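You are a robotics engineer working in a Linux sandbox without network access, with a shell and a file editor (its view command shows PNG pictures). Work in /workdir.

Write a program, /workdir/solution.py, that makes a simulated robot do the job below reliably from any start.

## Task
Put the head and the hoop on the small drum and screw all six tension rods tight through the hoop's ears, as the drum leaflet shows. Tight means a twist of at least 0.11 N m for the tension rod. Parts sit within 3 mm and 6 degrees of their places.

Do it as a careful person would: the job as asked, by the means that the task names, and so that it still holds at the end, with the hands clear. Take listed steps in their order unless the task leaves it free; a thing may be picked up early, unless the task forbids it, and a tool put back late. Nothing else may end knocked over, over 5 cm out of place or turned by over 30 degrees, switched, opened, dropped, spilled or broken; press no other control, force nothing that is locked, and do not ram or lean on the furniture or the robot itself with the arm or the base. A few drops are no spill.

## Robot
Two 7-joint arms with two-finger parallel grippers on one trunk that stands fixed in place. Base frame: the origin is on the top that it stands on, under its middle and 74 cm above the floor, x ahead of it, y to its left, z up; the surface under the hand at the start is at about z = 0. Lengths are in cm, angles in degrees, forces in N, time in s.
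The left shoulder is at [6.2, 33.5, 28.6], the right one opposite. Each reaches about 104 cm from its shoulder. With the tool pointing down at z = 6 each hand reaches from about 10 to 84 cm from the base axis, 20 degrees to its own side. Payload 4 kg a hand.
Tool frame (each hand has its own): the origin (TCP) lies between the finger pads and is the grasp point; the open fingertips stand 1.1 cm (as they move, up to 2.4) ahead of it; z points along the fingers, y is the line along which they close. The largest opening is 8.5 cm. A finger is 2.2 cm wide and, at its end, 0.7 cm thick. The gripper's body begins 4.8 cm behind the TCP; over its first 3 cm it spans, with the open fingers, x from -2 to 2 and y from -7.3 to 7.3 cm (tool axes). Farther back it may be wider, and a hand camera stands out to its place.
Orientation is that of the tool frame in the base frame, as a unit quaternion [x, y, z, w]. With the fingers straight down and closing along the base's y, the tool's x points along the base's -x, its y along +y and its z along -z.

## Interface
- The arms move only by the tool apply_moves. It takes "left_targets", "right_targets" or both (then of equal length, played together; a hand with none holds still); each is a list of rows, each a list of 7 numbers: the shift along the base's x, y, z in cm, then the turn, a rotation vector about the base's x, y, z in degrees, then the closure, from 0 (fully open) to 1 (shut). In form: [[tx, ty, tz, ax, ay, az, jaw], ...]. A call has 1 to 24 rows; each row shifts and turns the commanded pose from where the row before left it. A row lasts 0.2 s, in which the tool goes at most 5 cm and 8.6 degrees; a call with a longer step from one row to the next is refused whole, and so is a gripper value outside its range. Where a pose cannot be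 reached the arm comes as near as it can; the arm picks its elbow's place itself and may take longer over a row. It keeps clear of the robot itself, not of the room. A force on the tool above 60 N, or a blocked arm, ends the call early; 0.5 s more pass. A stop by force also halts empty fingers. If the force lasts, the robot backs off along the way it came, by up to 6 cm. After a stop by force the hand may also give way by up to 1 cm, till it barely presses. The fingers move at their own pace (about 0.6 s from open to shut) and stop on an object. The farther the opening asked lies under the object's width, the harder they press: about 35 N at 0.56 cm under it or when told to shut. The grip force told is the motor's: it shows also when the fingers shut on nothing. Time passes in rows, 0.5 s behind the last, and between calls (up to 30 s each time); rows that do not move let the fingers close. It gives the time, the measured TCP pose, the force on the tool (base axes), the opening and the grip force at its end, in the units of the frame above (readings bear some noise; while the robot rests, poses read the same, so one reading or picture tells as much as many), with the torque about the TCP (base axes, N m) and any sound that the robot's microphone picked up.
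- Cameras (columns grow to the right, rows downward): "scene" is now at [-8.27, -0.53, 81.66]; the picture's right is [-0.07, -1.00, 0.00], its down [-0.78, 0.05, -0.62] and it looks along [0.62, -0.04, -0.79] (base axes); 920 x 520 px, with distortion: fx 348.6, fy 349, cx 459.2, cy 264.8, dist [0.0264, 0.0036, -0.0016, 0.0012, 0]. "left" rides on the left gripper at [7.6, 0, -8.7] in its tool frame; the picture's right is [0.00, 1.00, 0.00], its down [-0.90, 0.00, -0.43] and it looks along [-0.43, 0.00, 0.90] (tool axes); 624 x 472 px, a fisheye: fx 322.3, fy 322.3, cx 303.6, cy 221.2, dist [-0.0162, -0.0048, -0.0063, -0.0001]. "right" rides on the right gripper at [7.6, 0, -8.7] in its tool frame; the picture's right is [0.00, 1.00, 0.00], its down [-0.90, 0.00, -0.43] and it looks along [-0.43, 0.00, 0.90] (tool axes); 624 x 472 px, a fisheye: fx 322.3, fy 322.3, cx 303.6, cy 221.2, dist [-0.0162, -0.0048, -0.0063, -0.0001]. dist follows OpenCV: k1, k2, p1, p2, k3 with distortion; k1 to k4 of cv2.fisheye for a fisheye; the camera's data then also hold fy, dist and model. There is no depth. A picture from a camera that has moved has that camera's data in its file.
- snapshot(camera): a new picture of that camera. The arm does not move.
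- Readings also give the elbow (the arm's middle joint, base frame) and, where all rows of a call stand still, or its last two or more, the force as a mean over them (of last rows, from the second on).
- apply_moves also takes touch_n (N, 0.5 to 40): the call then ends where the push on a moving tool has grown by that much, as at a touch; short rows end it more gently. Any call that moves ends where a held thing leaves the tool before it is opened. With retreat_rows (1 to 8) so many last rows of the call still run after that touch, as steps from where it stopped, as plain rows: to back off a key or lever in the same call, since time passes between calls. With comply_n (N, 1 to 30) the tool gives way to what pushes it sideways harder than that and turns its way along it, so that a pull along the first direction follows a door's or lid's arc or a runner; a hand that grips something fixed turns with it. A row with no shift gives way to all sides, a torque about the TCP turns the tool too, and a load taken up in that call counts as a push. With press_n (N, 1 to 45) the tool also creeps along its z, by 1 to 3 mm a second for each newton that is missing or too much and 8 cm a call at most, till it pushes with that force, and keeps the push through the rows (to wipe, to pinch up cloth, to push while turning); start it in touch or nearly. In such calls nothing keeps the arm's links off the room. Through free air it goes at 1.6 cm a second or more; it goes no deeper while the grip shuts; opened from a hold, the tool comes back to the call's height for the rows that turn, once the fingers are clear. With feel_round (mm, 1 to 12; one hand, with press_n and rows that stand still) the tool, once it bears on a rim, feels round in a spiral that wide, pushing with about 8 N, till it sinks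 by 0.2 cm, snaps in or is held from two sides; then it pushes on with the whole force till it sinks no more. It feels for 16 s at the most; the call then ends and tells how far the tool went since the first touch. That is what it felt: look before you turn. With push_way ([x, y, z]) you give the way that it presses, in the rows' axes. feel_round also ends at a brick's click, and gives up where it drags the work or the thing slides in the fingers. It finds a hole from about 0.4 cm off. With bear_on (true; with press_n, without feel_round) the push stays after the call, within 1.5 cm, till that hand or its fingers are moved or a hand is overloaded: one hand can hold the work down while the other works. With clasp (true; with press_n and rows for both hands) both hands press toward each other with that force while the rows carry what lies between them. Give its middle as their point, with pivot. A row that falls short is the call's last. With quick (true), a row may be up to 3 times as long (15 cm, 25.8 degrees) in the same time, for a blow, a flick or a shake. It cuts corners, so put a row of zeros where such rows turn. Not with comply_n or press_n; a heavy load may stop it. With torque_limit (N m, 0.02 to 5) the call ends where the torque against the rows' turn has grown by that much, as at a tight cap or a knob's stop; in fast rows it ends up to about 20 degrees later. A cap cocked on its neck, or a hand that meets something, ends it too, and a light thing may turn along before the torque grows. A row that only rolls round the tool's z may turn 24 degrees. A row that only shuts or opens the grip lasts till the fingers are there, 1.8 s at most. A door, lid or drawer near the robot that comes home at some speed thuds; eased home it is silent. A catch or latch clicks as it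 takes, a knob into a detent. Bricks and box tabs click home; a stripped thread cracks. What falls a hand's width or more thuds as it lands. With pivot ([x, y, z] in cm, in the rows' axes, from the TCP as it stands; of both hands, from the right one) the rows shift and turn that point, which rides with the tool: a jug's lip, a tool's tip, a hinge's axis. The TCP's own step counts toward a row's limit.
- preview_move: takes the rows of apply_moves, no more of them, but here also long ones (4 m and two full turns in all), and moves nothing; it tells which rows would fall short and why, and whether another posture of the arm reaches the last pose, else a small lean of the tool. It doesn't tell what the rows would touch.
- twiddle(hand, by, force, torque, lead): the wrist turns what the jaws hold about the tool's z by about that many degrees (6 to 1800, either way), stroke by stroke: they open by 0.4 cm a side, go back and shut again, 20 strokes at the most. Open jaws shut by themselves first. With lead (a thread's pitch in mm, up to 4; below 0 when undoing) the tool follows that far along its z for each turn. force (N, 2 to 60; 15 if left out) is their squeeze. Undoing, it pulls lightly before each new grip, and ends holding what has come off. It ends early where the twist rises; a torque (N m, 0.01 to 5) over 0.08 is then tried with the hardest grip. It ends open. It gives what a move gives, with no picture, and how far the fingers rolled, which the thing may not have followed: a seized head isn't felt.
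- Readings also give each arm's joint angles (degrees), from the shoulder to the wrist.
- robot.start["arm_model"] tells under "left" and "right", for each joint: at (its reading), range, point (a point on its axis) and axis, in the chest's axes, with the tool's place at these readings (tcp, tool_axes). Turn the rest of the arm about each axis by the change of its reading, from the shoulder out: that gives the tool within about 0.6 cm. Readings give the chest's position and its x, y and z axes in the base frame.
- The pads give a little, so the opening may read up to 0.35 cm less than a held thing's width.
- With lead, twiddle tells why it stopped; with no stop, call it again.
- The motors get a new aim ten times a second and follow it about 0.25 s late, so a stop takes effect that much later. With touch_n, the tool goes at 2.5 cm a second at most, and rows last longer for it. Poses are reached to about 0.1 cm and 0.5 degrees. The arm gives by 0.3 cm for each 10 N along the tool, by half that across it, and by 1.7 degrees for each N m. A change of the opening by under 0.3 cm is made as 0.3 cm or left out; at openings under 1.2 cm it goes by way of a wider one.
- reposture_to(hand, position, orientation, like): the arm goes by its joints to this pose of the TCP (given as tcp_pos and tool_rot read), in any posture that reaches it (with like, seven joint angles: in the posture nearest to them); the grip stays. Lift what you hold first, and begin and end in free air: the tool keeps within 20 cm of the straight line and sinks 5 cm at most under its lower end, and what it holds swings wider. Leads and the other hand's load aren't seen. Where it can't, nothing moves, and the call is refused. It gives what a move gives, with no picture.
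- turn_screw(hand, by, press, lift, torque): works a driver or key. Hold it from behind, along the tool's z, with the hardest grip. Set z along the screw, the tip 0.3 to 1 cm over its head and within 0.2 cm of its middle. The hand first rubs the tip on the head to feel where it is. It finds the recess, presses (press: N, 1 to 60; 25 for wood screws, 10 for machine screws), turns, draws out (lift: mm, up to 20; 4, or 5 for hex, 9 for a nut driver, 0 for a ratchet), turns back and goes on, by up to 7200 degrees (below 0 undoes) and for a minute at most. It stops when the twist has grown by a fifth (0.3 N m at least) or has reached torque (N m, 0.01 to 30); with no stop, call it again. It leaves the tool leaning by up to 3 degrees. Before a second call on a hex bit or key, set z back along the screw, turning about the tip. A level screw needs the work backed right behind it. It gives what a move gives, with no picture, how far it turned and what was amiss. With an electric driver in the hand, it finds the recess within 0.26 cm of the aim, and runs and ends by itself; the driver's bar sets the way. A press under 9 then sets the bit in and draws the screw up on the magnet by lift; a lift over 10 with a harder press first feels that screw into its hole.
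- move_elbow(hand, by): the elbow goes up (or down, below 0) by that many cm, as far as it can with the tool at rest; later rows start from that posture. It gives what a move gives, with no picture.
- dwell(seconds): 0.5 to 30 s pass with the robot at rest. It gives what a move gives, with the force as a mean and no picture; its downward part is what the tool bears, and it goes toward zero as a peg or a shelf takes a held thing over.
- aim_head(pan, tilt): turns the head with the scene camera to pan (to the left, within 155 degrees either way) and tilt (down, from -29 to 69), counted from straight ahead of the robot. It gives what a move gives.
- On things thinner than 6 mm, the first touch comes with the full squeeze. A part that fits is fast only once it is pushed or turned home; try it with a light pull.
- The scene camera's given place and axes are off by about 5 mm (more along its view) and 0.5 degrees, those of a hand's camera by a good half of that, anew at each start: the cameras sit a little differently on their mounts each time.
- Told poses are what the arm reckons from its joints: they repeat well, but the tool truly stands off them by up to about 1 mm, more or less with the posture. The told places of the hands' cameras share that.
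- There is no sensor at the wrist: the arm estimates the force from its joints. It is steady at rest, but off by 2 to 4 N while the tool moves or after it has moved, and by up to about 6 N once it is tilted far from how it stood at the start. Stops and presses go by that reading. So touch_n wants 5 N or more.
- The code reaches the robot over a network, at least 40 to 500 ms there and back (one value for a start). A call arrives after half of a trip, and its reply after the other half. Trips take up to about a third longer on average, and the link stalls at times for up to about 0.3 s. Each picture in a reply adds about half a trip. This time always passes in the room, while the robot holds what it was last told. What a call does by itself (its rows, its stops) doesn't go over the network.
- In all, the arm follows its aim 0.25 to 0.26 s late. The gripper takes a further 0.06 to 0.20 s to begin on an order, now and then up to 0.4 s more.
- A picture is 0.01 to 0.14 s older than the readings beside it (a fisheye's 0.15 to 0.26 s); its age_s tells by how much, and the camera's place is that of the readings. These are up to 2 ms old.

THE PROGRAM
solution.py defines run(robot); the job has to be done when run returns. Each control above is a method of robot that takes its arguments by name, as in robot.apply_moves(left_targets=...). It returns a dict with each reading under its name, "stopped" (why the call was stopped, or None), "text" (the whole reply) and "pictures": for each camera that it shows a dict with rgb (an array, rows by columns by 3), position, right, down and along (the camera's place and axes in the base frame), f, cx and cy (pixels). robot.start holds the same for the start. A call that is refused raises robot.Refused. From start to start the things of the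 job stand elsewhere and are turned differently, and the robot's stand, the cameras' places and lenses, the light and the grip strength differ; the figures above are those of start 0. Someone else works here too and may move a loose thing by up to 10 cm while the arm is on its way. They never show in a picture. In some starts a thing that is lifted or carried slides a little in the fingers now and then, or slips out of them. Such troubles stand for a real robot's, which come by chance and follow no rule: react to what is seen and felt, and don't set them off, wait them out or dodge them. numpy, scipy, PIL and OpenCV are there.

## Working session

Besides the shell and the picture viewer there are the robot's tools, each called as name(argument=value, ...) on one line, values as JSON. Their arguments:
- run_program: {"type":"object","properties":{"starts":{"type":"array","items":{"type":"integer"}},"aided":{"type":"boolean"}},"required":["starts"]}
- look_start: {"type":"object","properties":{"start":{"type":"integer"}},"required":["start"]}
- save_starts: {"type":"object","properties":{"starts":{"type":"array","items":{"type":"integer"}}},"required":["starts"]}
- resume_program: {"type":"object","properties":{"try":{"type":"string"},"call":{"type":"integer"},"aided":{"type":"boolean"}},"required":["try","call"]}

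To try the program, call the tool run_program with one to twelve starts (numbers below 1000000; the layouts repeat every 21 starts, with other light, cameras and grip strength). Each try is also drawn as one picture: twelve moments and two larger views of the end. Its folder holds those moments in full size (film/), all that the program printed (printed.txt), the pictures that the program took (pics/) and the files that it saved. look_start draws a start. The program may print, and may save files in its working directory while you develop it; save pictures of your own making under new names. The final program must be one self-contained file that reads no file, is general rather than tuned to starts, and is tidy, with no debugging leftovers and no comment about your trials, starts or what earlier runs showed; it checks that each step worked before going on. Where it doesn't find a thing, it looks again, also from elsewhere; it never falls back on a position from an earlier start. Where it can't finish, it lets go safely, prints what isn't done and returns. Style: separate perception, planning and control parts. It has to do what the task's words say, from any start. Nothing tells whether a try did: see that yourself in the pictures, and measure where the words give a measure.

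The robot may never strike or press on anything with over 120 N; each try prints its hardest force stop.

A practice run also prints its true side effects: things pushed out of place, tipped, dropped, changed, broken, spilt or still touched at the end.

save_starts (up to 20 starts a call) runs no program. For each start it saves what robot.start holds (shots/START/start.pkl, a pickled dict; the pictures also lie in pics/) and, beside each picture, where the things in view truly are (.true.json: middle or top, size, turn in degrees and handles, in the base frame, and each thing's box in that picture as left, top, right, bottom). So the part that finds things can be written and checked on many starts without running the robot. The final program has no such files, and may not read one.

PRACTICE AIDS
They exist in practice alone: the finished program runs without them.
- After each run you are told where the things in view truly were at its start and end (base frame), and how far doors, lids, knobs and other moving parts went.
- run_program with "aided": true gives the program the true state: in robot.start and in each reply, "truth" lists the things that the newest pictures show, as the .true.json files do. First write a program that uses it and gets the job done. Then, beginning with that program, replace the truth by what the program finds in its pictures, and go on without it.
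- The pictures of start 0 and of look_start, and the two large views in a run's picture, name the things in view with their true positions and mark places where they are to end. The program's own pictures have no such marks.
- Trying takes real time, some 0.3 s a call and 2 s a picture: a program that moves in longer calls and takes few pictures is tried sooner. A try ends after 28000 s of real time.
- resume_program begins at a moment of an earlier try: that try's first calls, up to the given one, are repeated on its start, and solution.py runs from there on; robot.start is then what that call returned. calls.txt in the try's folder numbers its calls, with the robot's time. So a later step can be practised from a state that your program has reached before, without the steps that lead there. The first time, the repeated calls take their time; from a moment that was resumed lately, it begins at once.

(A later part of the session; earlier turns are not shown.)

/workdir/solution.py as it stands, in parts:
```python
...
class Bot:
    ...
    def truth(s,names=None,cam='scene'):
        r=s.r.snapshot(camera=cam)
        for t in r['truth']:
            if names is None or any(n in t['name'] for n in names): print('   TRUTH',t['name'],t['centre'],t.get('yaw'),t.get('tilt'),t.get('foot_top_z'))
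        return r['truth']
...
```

```bash
cd /workdir; ls; ls runs; cat solution.py; cat dev/cam.py
```

```text
dev
pics
runs
shots
solution.py
start0
002_start0
003_start0
004_start0
005_start0
006_start0
007_start0
008_start0
009_start0
import numpy as np, pickle, cv2
from scipy.spatial.transform import Rotation as R
DOWN = R.from_quat([0,1,0,0])
def ori(yaw=0,pitch=0,roll=0):
    return R.from_euler('z',yaw,degrees=True)*R.from_euler('y',pitch,degrees=True)*R.from_euler('x',roll,degrees=True)*DOWN
class Bot:
    def __init__(s,robot):
        s.r=robot; s.last=robot.start; s.n=0
        s.p={h:np.array(robot.start[h+'_tcp_pos'],float) for h in('left','right')}
        s.q={h:R.from_quat(robot.start[h+'_tool_rot']) for h in('left','right')}
        s.j={h:float(np.clip(1-robot.start[h+'_gripper_width']/8.5,0,1)) for h in('left','right')}
    def rows(s,h,p=None,q=None,j=None,step=4.0,ang=8.0,n=None):
        p=s.p[h] if p is None else np.array(p,float); q=s.q[h] if q is None else q; j=s.j[h] if j is None else j
        d=p-s.p[h]; rv=(q*s.q[h].inv()).as_rotvec(degrees=True)
        n=n or max(1,int(np.ceil(max(np.linalg.norm(d)/step,np.linalg.norm(rv)/ang))))
        s.p[h]=p; s.q[h]=q; s.j[h]=j
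        return [[*map(float,d/n),*map(float,rv/n),float(j)] for _ in range(n)]
    def go(s,h,p=None,q=None,j=None,step=4.0,ang=8.0,n=None,**kw):
        rows=s.rows(h,p,q,j,step,ang,n)
        for i in range(0,len(rows),24):
            s.last=s.r.apply_moves(**{h+'_targets':rows[i:i+24]},**kw)
            if s.last['stopped']: break
        s.show(h); return s.last
    def show(s,h):
        l=s.last
        print(h,'t',l['time_s'],'cmd',np.round(s.p[h],2),'pos',l[h+'_tcp_pos'],'roterr',np.round((R.from_quat(l[h+'_tool_rot'])*s.q[h].inv()).as_rotvec(degrees=True),1),'F',l[h+'_force'],'T',l[h+'_ft_torque'],'w',l[h+'_gripper_width'],l[h+'_gripper_force'],'J',l[h+'_joint angles'],'stop',l['stopped'],list(l.get('pictures',{})))
    def sync(s,h):
        s.p[h]=np.array(s.last[h+'_tcp_pos'],float); s.q[h]=R.from_quat(s.last[h+'_tool_rot'])
    def snap(s,c,name):
        r=s.r.snapshot(camera=c)
        d=dict(r['pictures'][c]); d['truth']=r.get('truth'); d['reply']={k:v for k,v in r.items() if k!='pictures'}
        pickle.dump(d,open(name+'.pkl','wb'))
        return d
    def both(s,pl=None,ql=None,pr=None,qr=None,jl=None,jr=None,step=4.0,ang=8.0,**kw):
        n=1
        for h,p,q in(('left',pl,ql),('right',pr,qr)):
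            if p is not None: n=max(n,int(np.ceil(np.linalg.norm(np.array(p)-s.p[h])/step)))
            if q is not None: n=max(n,int(np.ceil(np.degrees((q*s.q[h].inv()).magnitude())/ang)))
        L=s.rows('left',pl,ql,jl,n=n); Rr=s.rows('right',pr,qr,jr,n=n)
        for i in range(0,n,24):
            s.last=s.r.apply_moves(left_targets=L[i:i+24],right_targets=Rr[i:i+24],**kw)
            if s.last['stopped']: break
        s.show('left'); s.show('right'); return s.last
    def truth(s,names=None,cam='scene'):
        r=s.r.snapshot(camera=cam)
        for t in r['truth']:
            if names is None or any(n in t['name'] for n in names): print('   TRUTH',t['name'],t['centre'],t.get('yaw'),t.get('tilt'),t.get('foot_top_z'))
        return r['truth']
def find(tr,name): return [t for t in tr if t['name']==name]
def jaw(w): return 1-w/8.5
def cradle(c,zb,gap,tau=20,w=5.0,depth=1.2):
    out={}
    t=np.radians(tau)
    for h,sg in(('left',1),('right',-1)):
        u=np.array([0,sg,0.]); z=-np.sin(t)*u+np.array([0,0,-np.cos(t)]); x=-np.cos(t)*u+np.array([0,0,np.sin(t)])
        P=np.array([c[0],c[1],zb])+u*(np.sqrt(8.25**2-(w/2)**2)+gap)
        out[h]=(P-1.1*x-(2.05-depth)*z, R.from_matrix(np.c_[x,np.cross(z,x),z]))
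    return out['left']+out['right']
def run(robot):
    b=Bot(robot)
    h='left'
    def rod():
        r=robot.snapshot(camera='left')
        for t in r['truth']:
            if 'rod' in t['name'] and t['centre'][0]<60: print('   ROD',t['centre'],t['yaw'],t['tilt'],t['foot_top_z'],end='')
        for t in r['truth']:
            if 'shell' in t['name']: print('   SHELL',t['centre'],t['yaw'])
    def rep(tag):
        l=b.last; yaw=(R.from_quat(l[h+'_tool_rot'])*DOWN.inv()).as_euler('zyx',degrees=True)[0]
        extra=[x for x in l['text'].split('\n') if not x.startswith(('left','right','chest','head','time'))]
        print('t',l['time_s'],tag,'pos',l[h+'_tcp_pos'],'yaw %.1f'%yaw,'F',l[h+'_force'],'T',l[h+'_ft_torque'],'w',l[h+'_gripper_width'],l['stopped'],extra)
    def roll(deg,n,j,dz=0,**kw):
        b.last=robot.apply_moves(left_targets=[[0,0,dz/n,0,0,-deg/n,j]]*n+[[0,0,0,0,0,0,j]]*kw.pop('rest',0),**kw)
        rep('roll %g %d %s'%(deg,n,kw))
    o=jaw(3.8)
    # closed on the wing, half a turn before the seat
    roll(0,1,1)
    for lim in (0.1,0.15,0.2,0.3):
        for n in (14,24):
            b.sync(h); q0=b.q[h]
            roll(160,n,1,torque_limit=lim)
            b.sync(h); b.j[h]=1; b.go(h,q=q0,ang=11)
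    rod()
    roll(120,10,1)
    roll(0,1,o); roll(-180,15,o); roll(0,1,1)
    rod()
    roll(72,24,1,torque_limit=0.25); rod()
    roll(-60,6,1); rod()
    b.last=robot.twiddle(hand='left',by=100,force=15,torque=0.2,lead=1.0); rep('twiddle'); rod()
import numpy as np, cv2, pickle, json
class Cam:
    def __init__(s,d):
        s.d=d; s.rgb=d['rgb']; s.p=np.array(d['position'],float)
        s.R=np.array([d['right'],d['down'],d['along']],float)
        s.f=d['f']; s.fy=d.get('fy',s.f); s.cx=d['cx']; s.cy=d['cy']; s.k=np.array(d['dist'],float); s.fish=d['model']=='fisheye'
        s.K=np.array([[s.f,0,s.cx],[0,s.fy,s.cy],[0,0,1]])
    def proj(s,P):
        P=np.asarray(P,float); c=(P-s.p)@s.R.T
        x,y,z=c[...,0],c[...,1],c[...,2]
        if s.fish:
            r=np.hypot(x,y)+1e-12; th=np.arctan2(r,z); t2=th*th
            d=th*(1+t2*(s.k[0]+t2*(s.k[1]+t2*(s.k[2]+t2*s.k[3]))))/r
            return np.stack([s.cx+s.f*x*d,s.cy+s.fy*y*d],-1)
        x=x/z;y=y/z;r2=x*x+y*y;k1,k2,p1,p2,k3=s.k
        g=1+r2*(k1+r2*(k2+r2*k3))
        return np.stack([s.cx+s.f*(x*g+2*p1*x*y+p2*(r2+2*x*x)),s.cy+s.fy*(y*g+p1*(r2+2*y*y)+2*p2*x*y)],-1)
    def ray(s,uv):
        uv=np.asarray(uv,float).reshape(-1,1,2)
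        n=(cv2.fisheye.undistortPoints(uv,s.K,s.k) if s.fish else cv2.undistortPoints(uv,s.K,s.k)).reshape(-1,2)
        d=np.c_[n,np.ones(len(n))]@s.R
        return d/np.linalg.norm(d,axis=1,keepdims=True)
    def plane(s,o,a,b,ra,rb,res):
        A,B=np.meshgrid(np.arange(ra[0],ra[1],res),np.arange(rb[0],rb[1],res if rb[1]>rb[0] else -res))
        P=np.array(o)+A[...,None]*np.array(a)+B[...,None]*np.array(b)
        uv=s.proj(P).astype(np.float32)
        return cv2.remap(s.rgb[:,:,::-1],uv[...,0],uv[...,1],cv2.INTER_CUBIC)
def load(f):
    if f.endswith('.pkl'): return Cam(pickle.load(open(f,'rb')))
    d=json.load(open(f[:-4]+'.json')); d['rgb']=cv2.imread(f)[:,:,::-1].copy(); return Cam(d)
def ticks(im,ra,rb,res,step=0.5,grid=False):
    im=im.copy(); sg=1 if rb[1]>rb[0] else -1
    for v in np.arange(np.ceil(ra[0]/step)*step,ra[1],step):
        x=int(round((v-ra[0])/res)); cv2.line(im,(x,0),(x,im.shape[0] if grid and abs(v-round(v))<1e-6 else 8),(0,255,0),1)
        if abs(v-round(v))<1e-6: cv2.putText(im,'%g'%v,(x+2,20),0,0.45,(0,255,255),1)
    for v in np.arange(np.ceil(min(rb)/step)*step,max(rb),step):
        y=int(round((v-rb[0])*sg/res)); cv2.line(im,(0,y),(im.shape[1] if grid and abs(v-round(v))<1e-6 else 8,y),(0,255,0),1)
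        if abs(v-round(v))<1e-6: cv2.putText(im,'%g'%v,(10,y-2),0,0.45,(0,255,255),1)
    return im
def side(c,ctr,ra,rb,res,grid=True):
    d=np.array([ctr[0]-c.p[0],ctr[1]-c.p[1],0]); D=np.linalg.norm(d); d/=D
    print('dist',D,'camz',c.p[2])
    return ticks(c.plane([ctr[0],ctr[1],0],[d[1],-d[0],0],[0,0,1],ra,rb,res),ra,rb,res,grid=grid)
```

resume_program(try="009_start0", call=166, aided=true)

```text
start 0: the program ran to its end; ended at 345 s after 29 calls; force stops 0; side effects: none; picture: runs/010_start0/film.png
truly, at the start (base frame, cm): drum head middle [47.0, -27.0, 4.5], turned 90.0 degrees; drum hoop middle [47.0, 24.0, 2.1], turned 90.0 degrees; tension rod middle [63.8, -16.5, 4.7], turned -180.0 degrees; tension rod middle [63.8, -23.0, 4.7], turned -180.0 degrees; tension rod middle [63.8, -29.5, 4.7], turned -180.0 degrees; tension rod middle [63.8, 13.5, 4.7], turned -180.0 degrees; tension rod middle [63.8, 20.0, 4.7], turned -180.0 degrees; tension rod middle [63.8, 26.5, 4.7], turned -180.0 degrees; drum leaflet middle [19.0, -2.2, 13.3], turned 84.0 degrees; small drum shell middle [50.0, -1.5, 5.3], turned 90.0 degrees; small drum tray middle [52.0, -1.5, 2.5], turned 90.0 degrees; reel deck zero button middle [59.2, -67.5, 15.4], slid to -0.0 (shut 0.0, open 0.2)
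truly, at the end (base frame, cm): drum head middle [50.0, -1.2, 9.0], turned 89.0 degrees; drum hoop middle [50.0, -1.2, 10.1], turned 90.0 degrees; tension rod middle [63.8, -16.5, 4.7], turned -180.0 degrees; tension rod middle [63.8, -23.0, 4.7], turned -180.0 degrees; tension rod middle [63.8, -29.5, 4.7], turned -180.0 degrees; tension rod middle [50.0, 8.0, 9.6], turned -91.0 degrees; tension rod middle [63.8, 20.0, 4.7], turned -180.0 degrees; tension rod middle [63.8, 26.5, 4.7], turned -180.0 degrees; small drum shell middle [49.9, -1.3, 5.3], turned 89.0 degrees; small drum tray middle [52.0, -1.5, 2.5], turned 90.0 degrees; drum leaflet middle [19.0, -2.2, 13.3], turned 84.0 degrees; reel deck zero button middle [59.2, -67.5, 15.4], slid to -0.0 (shut 0.0, open 0.2)
truly, parts that move: reel deck zero button slides from 0 (shut) to 2 (open) mm: -0 at the start, -0 to -0 on the way, -0 at the end
os [50.04, 8.1, 13.84] yaw 111.0 F [1.1, -0.3, -1.0] T [0.02, -0.06, -0.05] w 0.79 None []
left t 291.1 cmd [50.04  8.1  13.84] pos [50.02, 7.99, 13.91] roterr [ 0.1 -0.2  0.2] F [0.3, -2.9, 1.5] T [0.09, 0.01, 0.06] w 0.79 35.1 J [39.3, 35.9, 16.0, 89.7, -11.7, 55.4, -111.0] stop None []
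t 294.5 roll 160 14 {'torque_limit': 0.3} pos [50.04, 8.08, 13.85] yaw 111.3 F [-0.9, 1.8, 1.1] T [-0.12, -0.41, -0.07] w 0.79 None []
left t 298.1 cmd [50.04  8.08 13.85] pos [50.02, 7.99, 13.89] roterr [-0.1 -0.1  0. ] F [1.0, -2.7, -1.9] T [0.09, 0.12, -0.05] w 0.79 34.6 J [39.6, 35.9, 16.5, 89.8, -11.9, 55.3, -110.9] stop None []
t 304.3 roll 160 24 {'torque_limit': 0.3} pos [50.04, 8.1, 13.85] yaw 111.4 F [-0.4, 1.9, 0.9] T [0.26, -0.1, -0.03] w 0.79 None []
left t 307.9 cmd [50.04  8.1  13.85] pos [50.01, 7.99, 13.91] roterr [ 0.1 -0.2  0.2] F [1.3, -2.6, 0.3] T [0.14, 0.01, 0.06] w 0.79 34.9 J [40.0, 35.9, 16.9, 89.9, -12.1, 55.2, -110.9] stop None []
   ROD [50.0, 8.0, 9.6] 92.0 0 [6.4, 12.9]   SHELL [50.0, -1.3, 5.3] 90.0
t 310.7 roll 120 10 {} pos [49.99, 8.08, 13.86] yaw 151.2 F [0.6, -1.0, -0.8] T [0.15, -0.18, -0.07] w 0.79 None []
t 311.7 roll 0 1 {} pos [49.99, 8.08, 13.85] yaw 151.3 F [0.2, -0.9, -0.7] T [0.19, -0.19, -0.1] w 3.79 None []
t 315.4 roll -180 15 {} pos [49.99, 8.05, 13.86] yaw -28.6 F [2.1, -2.1, 0.5] T [0.39, 0.13, 0.03] w 3.79 None []
t 316.6 roll 0 1 {} pos [49.98, 8.05, 13.86] yaw -28.7 F [2.1, -2.4, 0.2] T [0.4, 0.16, 0.04] w 0.79 None []
   ROD [50.0, 8.0, 9.6] -29.0 0 [6.4, 12.9]   SHELL [50.0, -1.3, 5.3] 90.0
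t 322.1 roll 72 24 {'torque_limit': 0.25} pos [50.11, 8.09, 13.84] yaw -91.1 F [1.5, -0.8, 0.5] T [0.22, -0.26, -0.2] w 0.79 stopped in row 22 (left hand): the torque grew by the amount asked; the commanded pose is now the measured one ['stopped in row 22 (left hand): the torque grew by the amount asked; the commanded pose is now the measured one']
   ROD [50.1, 8.0, 9.6] -91.0 0 [6.3, 12.8]   SHELL [50.0, -1.3, 5.3] 89.0
t 324.2 roll -60 6 {} pos [50.01, 8.06, 13.89] yaw -30.7 F [0.8, -0.9, 0.5] T [0.21, 0.05, 0.03] w 0.79 None []
   ROD [50.0, 8.0, 9.6] -31.0 0 [6.4, 12.9]   SHELL [49.9, -1.3, 5.3] 90.0
t 345.0 twiddle pos [50.06, 8.05, 13.97] yaw -91.3 F [-0.3, -1.7, 0.5] T [0.46, -0.04, 0.06] w 3.41 the twist at the wrist rose to the torque asked for ['fingers rolled: 88.0', 'strokes: 2', 'stopped: the twist at the wrist rose to the torque asked for']
   ROD [50.0, 8.0, 9.6] -91.0 0 [6.3, 12.8]   SHELL [49.9, -1.3, 5.3] 89.0
```

```bash
cd /workdir; cat runs/010_start0/printed.txt | cut -c1-260
```

```text
t 253.4 roll 0 1 {} pos [50.01, 7.97, 13.91] yaw -89.6 F [-1.2, -0.7, 1.6] T [0.31, -0.11, 0.04] w 0.79 None []
t 257.2 roll 160 14 {'torque_limit': 0.1} pos [50.11, 8.11, 13.84] yaw 110.1 F [-2.4, 2.8, 0.9] T [0.19, -0.51, 0.05] w 0.79 None []
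left t 260.8 cmd [50.11  8.11 13.84] pos [50.03, 7.99, 13.9] roterr [ 0.1 -0.1  0.2] F [0.1, -0.6, -1.4] T [0.17, -0.03, -0.12] w 0.79 34.4 J [37.4, 36.1, 13.0, 88.9, -9.5, 56.0, -112.2] stop None []
t 262.2 roll 160 24 {'torque_limit': 0.1} pos [50.02, 8.0, 13.89] yaw -107.8 F [-0.5, -0.2, -0.1] T [0.14, -0.13, 0.03] w 0.79 stopped in row 5 (left hand): the torque grew by the amount asked; the commanded pose is now the measured one ['stopped in row 5 (lef
left t 263.2 cmd [50.02  8.   13.89] pos [50.03, 8.0, 13.9] roterr [0.  0.  0.2] F [-1.1, -0.8, -0.6] T [0.2, -0.15, -0.12] w 0.79 34.8 J [37.6, 36.1, 13.4, 89.0, -9.8, 56.0, -112.0] stop None []
t 265.7 roll 160 14 {'torque_limit': 0.15} pos [49.99, 8.02, 13.88] yaw -150.5 F [-0.3, -1.3, -0.9] T [0.21, 0.0, -0.04] w 0.79 stopped in row 6 (left hand): the torque grew by the amount asked; the commanded pose is now the measured one ['stopped in row 6 (le
left t 267.5 cmd [49.99  8.02 13.88] pos [50.03, 7.99, 13.9] roterr [-0.   0.   0.2] F [-0.4, -0.7, -0.5] T [0.23, -0.15, -0.04] w 0.79 35.0 J [38.3, 36.1, 14.5, 89.1, -10.6, 56.0, -111.6] stop None []
t 272.2 roll 160 24 {'torque_limit': 0.15} pos [50.0, 8.04, 13.86] yaw 156.5 F [-0.3, -0.6, 0.9] T [0.27, -0.24, -0.11] w 0.79 stopped in row 19 (left hand): the torque grew by the amount asked; the commanded pose is now the measured one ['stopped in row 19 (l
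left t 275.1 cmd [50.    8.04 13.86] pos [50.04, 7.99, 13.9] roterr [-0.1 -0.2  0.3] F [-0.9, -3.8, 0.7] T [0.07, -0.48, 0.03] w 0.79 34.4 J [39.3, 36.1, 16.2, 89.3, -11.8, 55.9, -110.8] stop None []
t 278.5 roll 160 14 {'torque_limit': 0.2} pos [50.03, 8.09, 13.83] yaw 111.1 F [0.5, -1.3, -0.7] T [0.3, -0.05, -0.03] w 0.79 None []
left t 282.1 cmd [50.03  8.09 13.83] pos [50.01, 7.98, 13.92] roterr [-0.1  0.1 -0.1] F [-0.7, -2.0, -0.6] T [0.06, -0.15, 0.1] w 0.79 34.5 J [39.7, 36.1, 16.7, 89.5, -12.1, 55.8, -110.4] stop None []
t 287.5 roll 160 24 {'torque_limit': 0.2} pos [50.04, 8.1, 13.84] yaw 111.0 F [1.1, -0.3, -1.0] T [0.02, -0.06, -0.05] w 0.79 None []
left t 291.1 cmd [50.04  8.1  13.84] pos [50.02, 7.99, 13.91] roterr [ 0.1 -0.2  0.2] F [0.3, -2.9, 1.5] T [0.09, 0.01, 0.06] w 0.79 35.1 J [39.3, 35.9, 16.0, 89.7, -11.7, 55.4, -111.0] stop None []
t 294.5 roll 160 14 {'torque_limit': 0.3} pos [50.04, 8.08, 13.85] yaw 111.3 F [-0.9, 1.8, 1.1] T [-0.12, -0.41, -0.07] w 0.79 None []
left t 298.1 cmd [50.04  8.08 13.85] pos [50.02, 7.99, 13.89] roterr [-0.1 -0.1  0. ] F [1.0, -2.7, -1.9] T [0.09, 0.12, -0.05] w 0.79 34.6 J [39.6, 35.9, 16.5, 89.8, -11.9, 55.3, -110.9] stop None []
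t 304.3 roll 160 24 {'torque_limit': 0.3} pos [50.04, 8.1, 13.85] yaw 111.4 F [-0.4, 1.9, 0.9] T [0.26, -0.1, -0.03] w 0.79 None []
left t 307.9 cmd [50.04  8.1  13.85] pos [50.01, 7.99, 13.91] roterr [ 0.1 -0.2  0.2] F [1.3, -2.6, 0.3] T [0.14, 0.01, 0.06] w 0.79 34.9 J [40.0, 35.9, 16.9, 89.9, -12.1, 55.2, -110.9] stop None []
   ROD [50.0, 8.0, 9.6] 92.0 0 [6.4, 12.9]   SHELL [50.0, -1.3, 5.3] 90.0
t 310.7 roll 120 10 {} pos [49.99, 8.08, 13.86] yaw 151.2 F [0.6, -1.0, -0.8] T [0.15, -0.18, -0.07] w 0.79 None []
t 311.7 roll 0 1 {} pos [49.99, 8.08, 13.85] yaw 151.3 F [0.2, -0.9, -0.7] T [0.19, -0.19, -0.1] w 3.79 None []
t 315.4 roll -180 15 {} pos [49.99, 8.05, 13.86] yaw -28.6 F [2.1, -2.1, 0.5] T [0.39, 0.13, 0.03] w 3.79 None []
t 316.6 roll 0 1 {} pos [49.98, 8.05, 13.86] yaw -28.7 F [2.1, -2.4, 0.2] T [0.4, 0.16, 0.04] w 0.79 None []
   ROD [50.0, 8.0, 9.6] -29.0 0 [6.4, 12.9]   SHELL [50.0, -1.3, 5.3] 90.0
t 322.1 roll 72 24 {'torque_limit': 0.25} pos [50.11, 8.09, 13.84] yaw -91.1 F [1.5, -0.8, 0.5] T [0.22, -0.26, -0.2] w 0.79 stopped in row 22 (left hand): the torque grew by the amount asked; the commanded pose is now the measured one ['stopped in row 22 (lef
   ROD [50.1, 8.0, 9.6] -91.0 0 [6.3, 12.8]   SHELL [50.0, -1.3, 5.3] 89.0
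t 324.2 roll -60 6 {} pos [50.01, 8.06, 13.89] yaw -30.7 F [0.8, -0.9, 0.5] T [0.21, 0.05, 0.03] w 0.79 None []
   ROD [50.0, 8.0, 9.6] -31.0 0 [6.4, 12.9]   SHELL [49.9, -1.3, 5.3] 90.0
t 345.0 twiddle pos [50.06, 8.05, 13.97] yaw -91.3 F [-0.3, -1.7, 0.5] T [0.46, -0.04, 0.06] w 3.41 the twist at the wrist rose to the torque asked for ['fingers rolled: 88.0', 'strokes: 2', 'stopped: the twist at the wrist rose to the torque asked for']
   ROD [50.0, 8.0, 9.6] -91.0 0 [6.3, 12.8]   SHELL [49.9, -1.3, 5.3] 89.0
```

```bash
cd /workdir; cat dev/mont.py; ls runs/007_start0 runs/002_start0 runs/006_start0; python dev/mont.py runs/007_start0 3 1 l1 l3 l5 l6 l7 l8
```

```text
import sys,cv2,pickle,numpy as np
# usage: mont.py rundir cols scale names...
d,cols,sc=sys.argv[1],int(sys.argv[2]),float(sys.argv[3])
ims=[]
for n in sys.argv[4:]:
    im=cv2.imread(f'{d}/{n}') if n.endswith('.png') else pickle.load(open(f'{d}/{n}.pkl','rb'))['rgb'][:,:,::-1].copy()
    if im.shape[1]!=624: im=cv2.resize(im[24:496,148:772],(624,472))
    im=cv2.resize(im,None,fx=sc,fy=sc,interpolation=cv2.INTER_CUBIC); cv2.putText(im,n,(5,20),0,0.6,(0,255,0),2); ims.append(im)
while len(ims)%cols: ims.append(np.zeros_like(ims[0]))
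cv2.imwrite('/workdir/dev/v.png',np.vstack([np.hstack(ims[i:i+cols]) for i in range(0,len(ims),cols)]))
runs/002_start0:
calls.txt
film
film.png
head0.pkl
hoop0.pkl
leaf0.pkl
leaf1.pkl
leaf2.pkl
leaf3.pkl
leaf4.pkl
leaf5.pkl
pics
printed.txt
rods0.pkl
scene0.pkl
shell0.pkl
solution.py

runs/006_start0:
calls.txt
film
film.png
l1.pkl
l2.pkl
l3.pkl
pics
printed.txt
r1.pkl
r2.pkl
r3.pkl
solution.py

runs/007_start0:
calls.txt
film
film.png
l0.pkl
l1.pkl
l2.pkl
l3.pkl
l4.pkl
l5.pkl
l6.pkl
l7.pkl
l8.pkl
pics
printed.txt
solution.py
t0.pkl
t1.pkl
t2.pkl
```

View /workdir/dev/v.png

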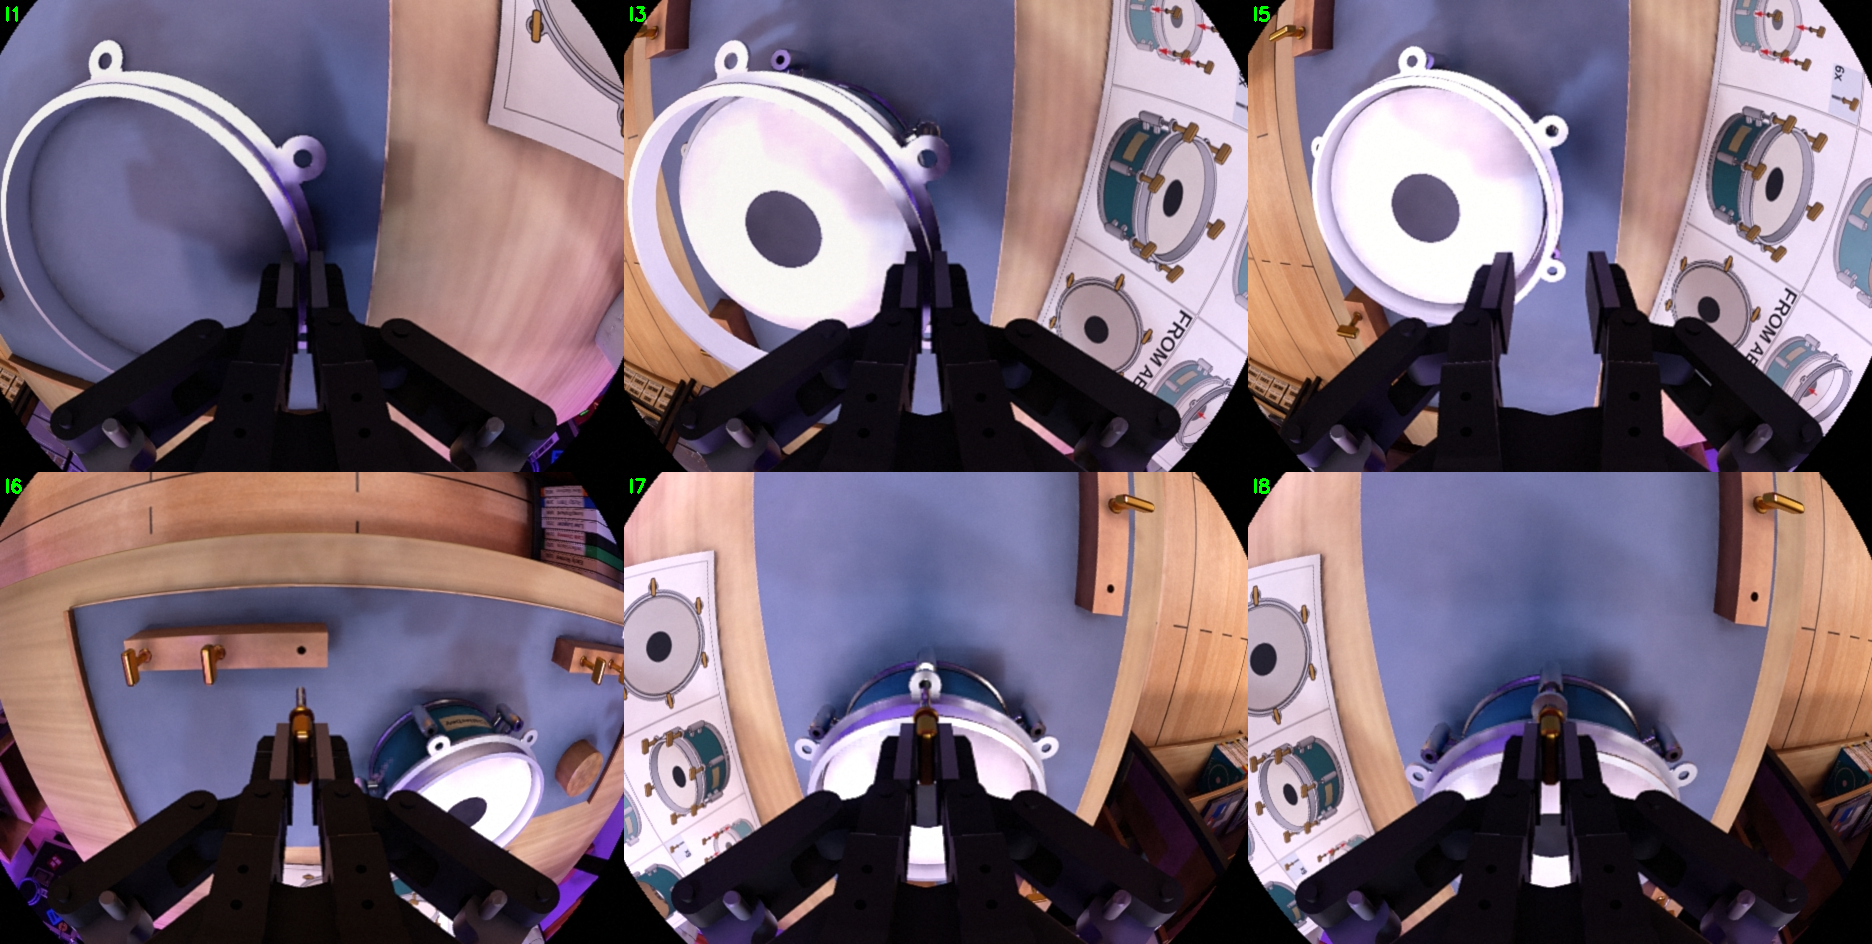

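```bash
cd /workdir; cat > dev/ctl.py <<'EOF'
import numpy as np, pickle, cv2, time
from scipy.spatial.transform import Rotation
SIDES = ('left', 'right')
SIGN = {'left': 1.0, 'right': -1.0}
DOWN = Rotation.from_quat([0, 1, 0, 0])
CAMERA_IN_TOOL = np.array([7.6, 0.0, -8.7])
def unit(a): return np.array([np.cos(np.radians(a)), np.sin(np.radians(a)), 0.0])
def wrap(a, period=360.0): return (a + period / 2) % period - period / 2
class Pose:
    def __init__(s, pos, yaw, lean=0.0, opening=8.5):
        s.pos, s.yaw, s.lean, s.opening = np.array(pos, float), float(yaw), float(lean), float(opening)
    @property
    def rot(s): return Rotation.from_euler('ZY', [s.yaw, s.lean], degrees=True) * DOWN
    def but(s, shift=(0, 0, 0), z=None, **k):
        d = dict(pos=s.pos, yaw=s.yaw, lean=s.lean, opening=s.opening); d.update(k)
        p = Pose(**d); p.pos += shift
        if z is not None: p.pos[2] = z
        return p
    def toward(s, o, t):
        return Pose(s.pos + t * (o.pos - s.pos), s.yaw + t * (o.yaw - s.yaw), s.lean + t * (o.lean - s.lean), o.opening)
class Hands:
    def __init__(s, robot, yaws=None):
        s.robot = robot; s.reading = robot.start; s.aim = {}; s.rot = {}; s.count = 0; s.truth = []
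        for h in SIDES:
            s.aim[h] = Pose([0, 0, 0], (yaws or {}).get(h, 0), 0, min(8.5, robot.start[h + '_gripper_width'])); s.sync(h)
    def sync(s, h):
        r = Rotation.from_quat(s.reading[h + '_tool_rot']); y, l, _ = (r * DOWN.inv()).as_euler('ZYX', degrees=True)
        a = s.aim[h]; s.aim[h] = Pose(s.reading[h + '_tcp_pos'], a.yaw + wrap(y - a.yaw), l, a.opening); s.rot[h] = r
    def move(s, *legs, step=4.0, turn=8.0, **opt):
        rows = {h: [] for leg in legs for h in leg}
        for leg in legs:
            n = 1
            for h, p in leg.items():
                a = s.aim[h]; n = max(n, np.linalg.norm(p.pos - a.pos) / step, np.hypot(p.yaw - a.yaw, p.lean - a.lean) / turn)
            n = int(np.ceil(n - 1e-6))
            for h in rows:
                a = s.aim[h]; p = leg.get(h, a)
                for i in range(1, n + 1):
                    q = a.toward(p, i / n); r = q.rot
                    rows[h].append([*((p.pos - a.pos) / n).tolist(), *(r * s.rot[h].inv()).as_rotvec(degrees=True).tolist(), 1 - p.opening / 8.5]); s.rot[h] = r
                s.aim[h] = p
        total = len(next(iter(rows.values())))
        for i in range(0, total, 24):
            s.reading = s.robot.apply_moves(**{h + '_targets': r[i:i + 24] for h, r in rows.items()}, **opt)
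            if s.reading['stopped']:
                print('STOP', s.reading['stopped'])
                for h in rows: s.sync(h)
                break
        for h in rows:
            e = np.linalg.norm(s.aim[h].pos - s.reading[h + '_tcp_pos'])
            if e > 0.3: print('SHORT', h, s.aim[h].pos.round(2), s.reading[h + '_tcp_pos'])
        return s.reading['stopped']
    def show(s, h, tag=''):
        l = s.reading
        print('t', l['time_s'], tag, h, 'aim', s.aim[h].pos.round(2), round(s.aim[h].yaw, 1), 'pos', l[h + '_tcp_pos'], 'F', l[h + '_force'], 'T', l[h + '_ft_torque'], 'w', l[h + '_gripper_width'], 'J', l[h + '_joint angles'], 'E', l[h + '_elbow'])
    def elbow(s, h, by=25):
        try: s.reading = s.robot.move_elbow(hand=h, by=by)
        except s.robot.Refused as e: print('refused', e)
    def snap(s, c, name):
        r = s.robot.snapshot(camera=c)
        d = dict(r['pictures'][c]); d['truth'] = r.get('truth'); d['reply'] = {k: v for k, v in r.items() if k not in ('pictures', 'truth')}; d['cam'] = c
        s.count += 1
        pickle.dump(d, open('%03d_%s_%s.pkl' % (s.count, name, c), 'wb'))
        s.note(d['truth'], name)
        return d
    def note(s, tr, name=''):
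        for t in tr or []:
            old = [o for o in s.truth if o['name'] == t['name']]
            if 'rod' in t['name']:
                old = [o for o in old if np.linalg.norm(np.subtract(o['centre'], t['centre'])) < 2]
                if not old and name: print('   NEWROD', name, t['centre'], t.get('yaw'), t.get('tilt'))
            if old:
                if np.linalg.norm(np.subtract(old[0]['centre'], t['centre'])) > 0.25 or abs(wrap(old[0].get('yaw', 0) - t.get('yaw', 0))) > 1.5:
                    print('   MOVED', name, t['name'], old[0]['centre'], '->', t['centre'], t.get('yaw'), t.get('tilt'))
                s.truth.remove(old[0])
            s.truth.append(t)
    def true(s, name):
        t = [t for t in s.truth if name in t['name']]
        return t if name == 'rod' else t[0]
def look_pose(target, yaw, height, ahead=8.0, lean=0.0, opening=8.5):
    p = Pose([0, 0, 0], yaw, lean, opening)
    cam = np.array(target, float) + [0, 0, height] - unit(yaw) * height * np.tan(np.radians(ahead - lean))
    return p.but(pos=cam - p.rot.apply(CAMERA_IN_TOOL))
EOF
cat dev/ctl.py > solution.py; cat >> solution.py <<'EOF'
def run(robot):
    print('wall', time.time())
    H = Hands(robot); H.note(robot.start['truth'])
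    H.snap('scene', 'start')
    c = np.array(H.true('shell')['centre']); c[2] = 9.5
    park = {h: Pose([c[0], c[1] + SIGN[h] * 24, 30], 0) for h in SIDES}
    H.move(park)
    for h in SIDES: H.elbow(h); H.show(h, 'park')
    for h in SIDES: H.snap(h, 'park')
    for h in ('right', 'left'):
        for yaw, ht in ((10, 27), (130, 21), (250, 24)):
            H.move({h: look_pose(c, SIGN[h] * yaw, ht)}); H.show(h, 'cal'); H.snap(h, 'cal')
        H.move({h: park[h]}); H.show(h, 'park')
    H.snap('scene', 'end')
    print('wall', time.time())
EOF
```

```text
(no output)
```

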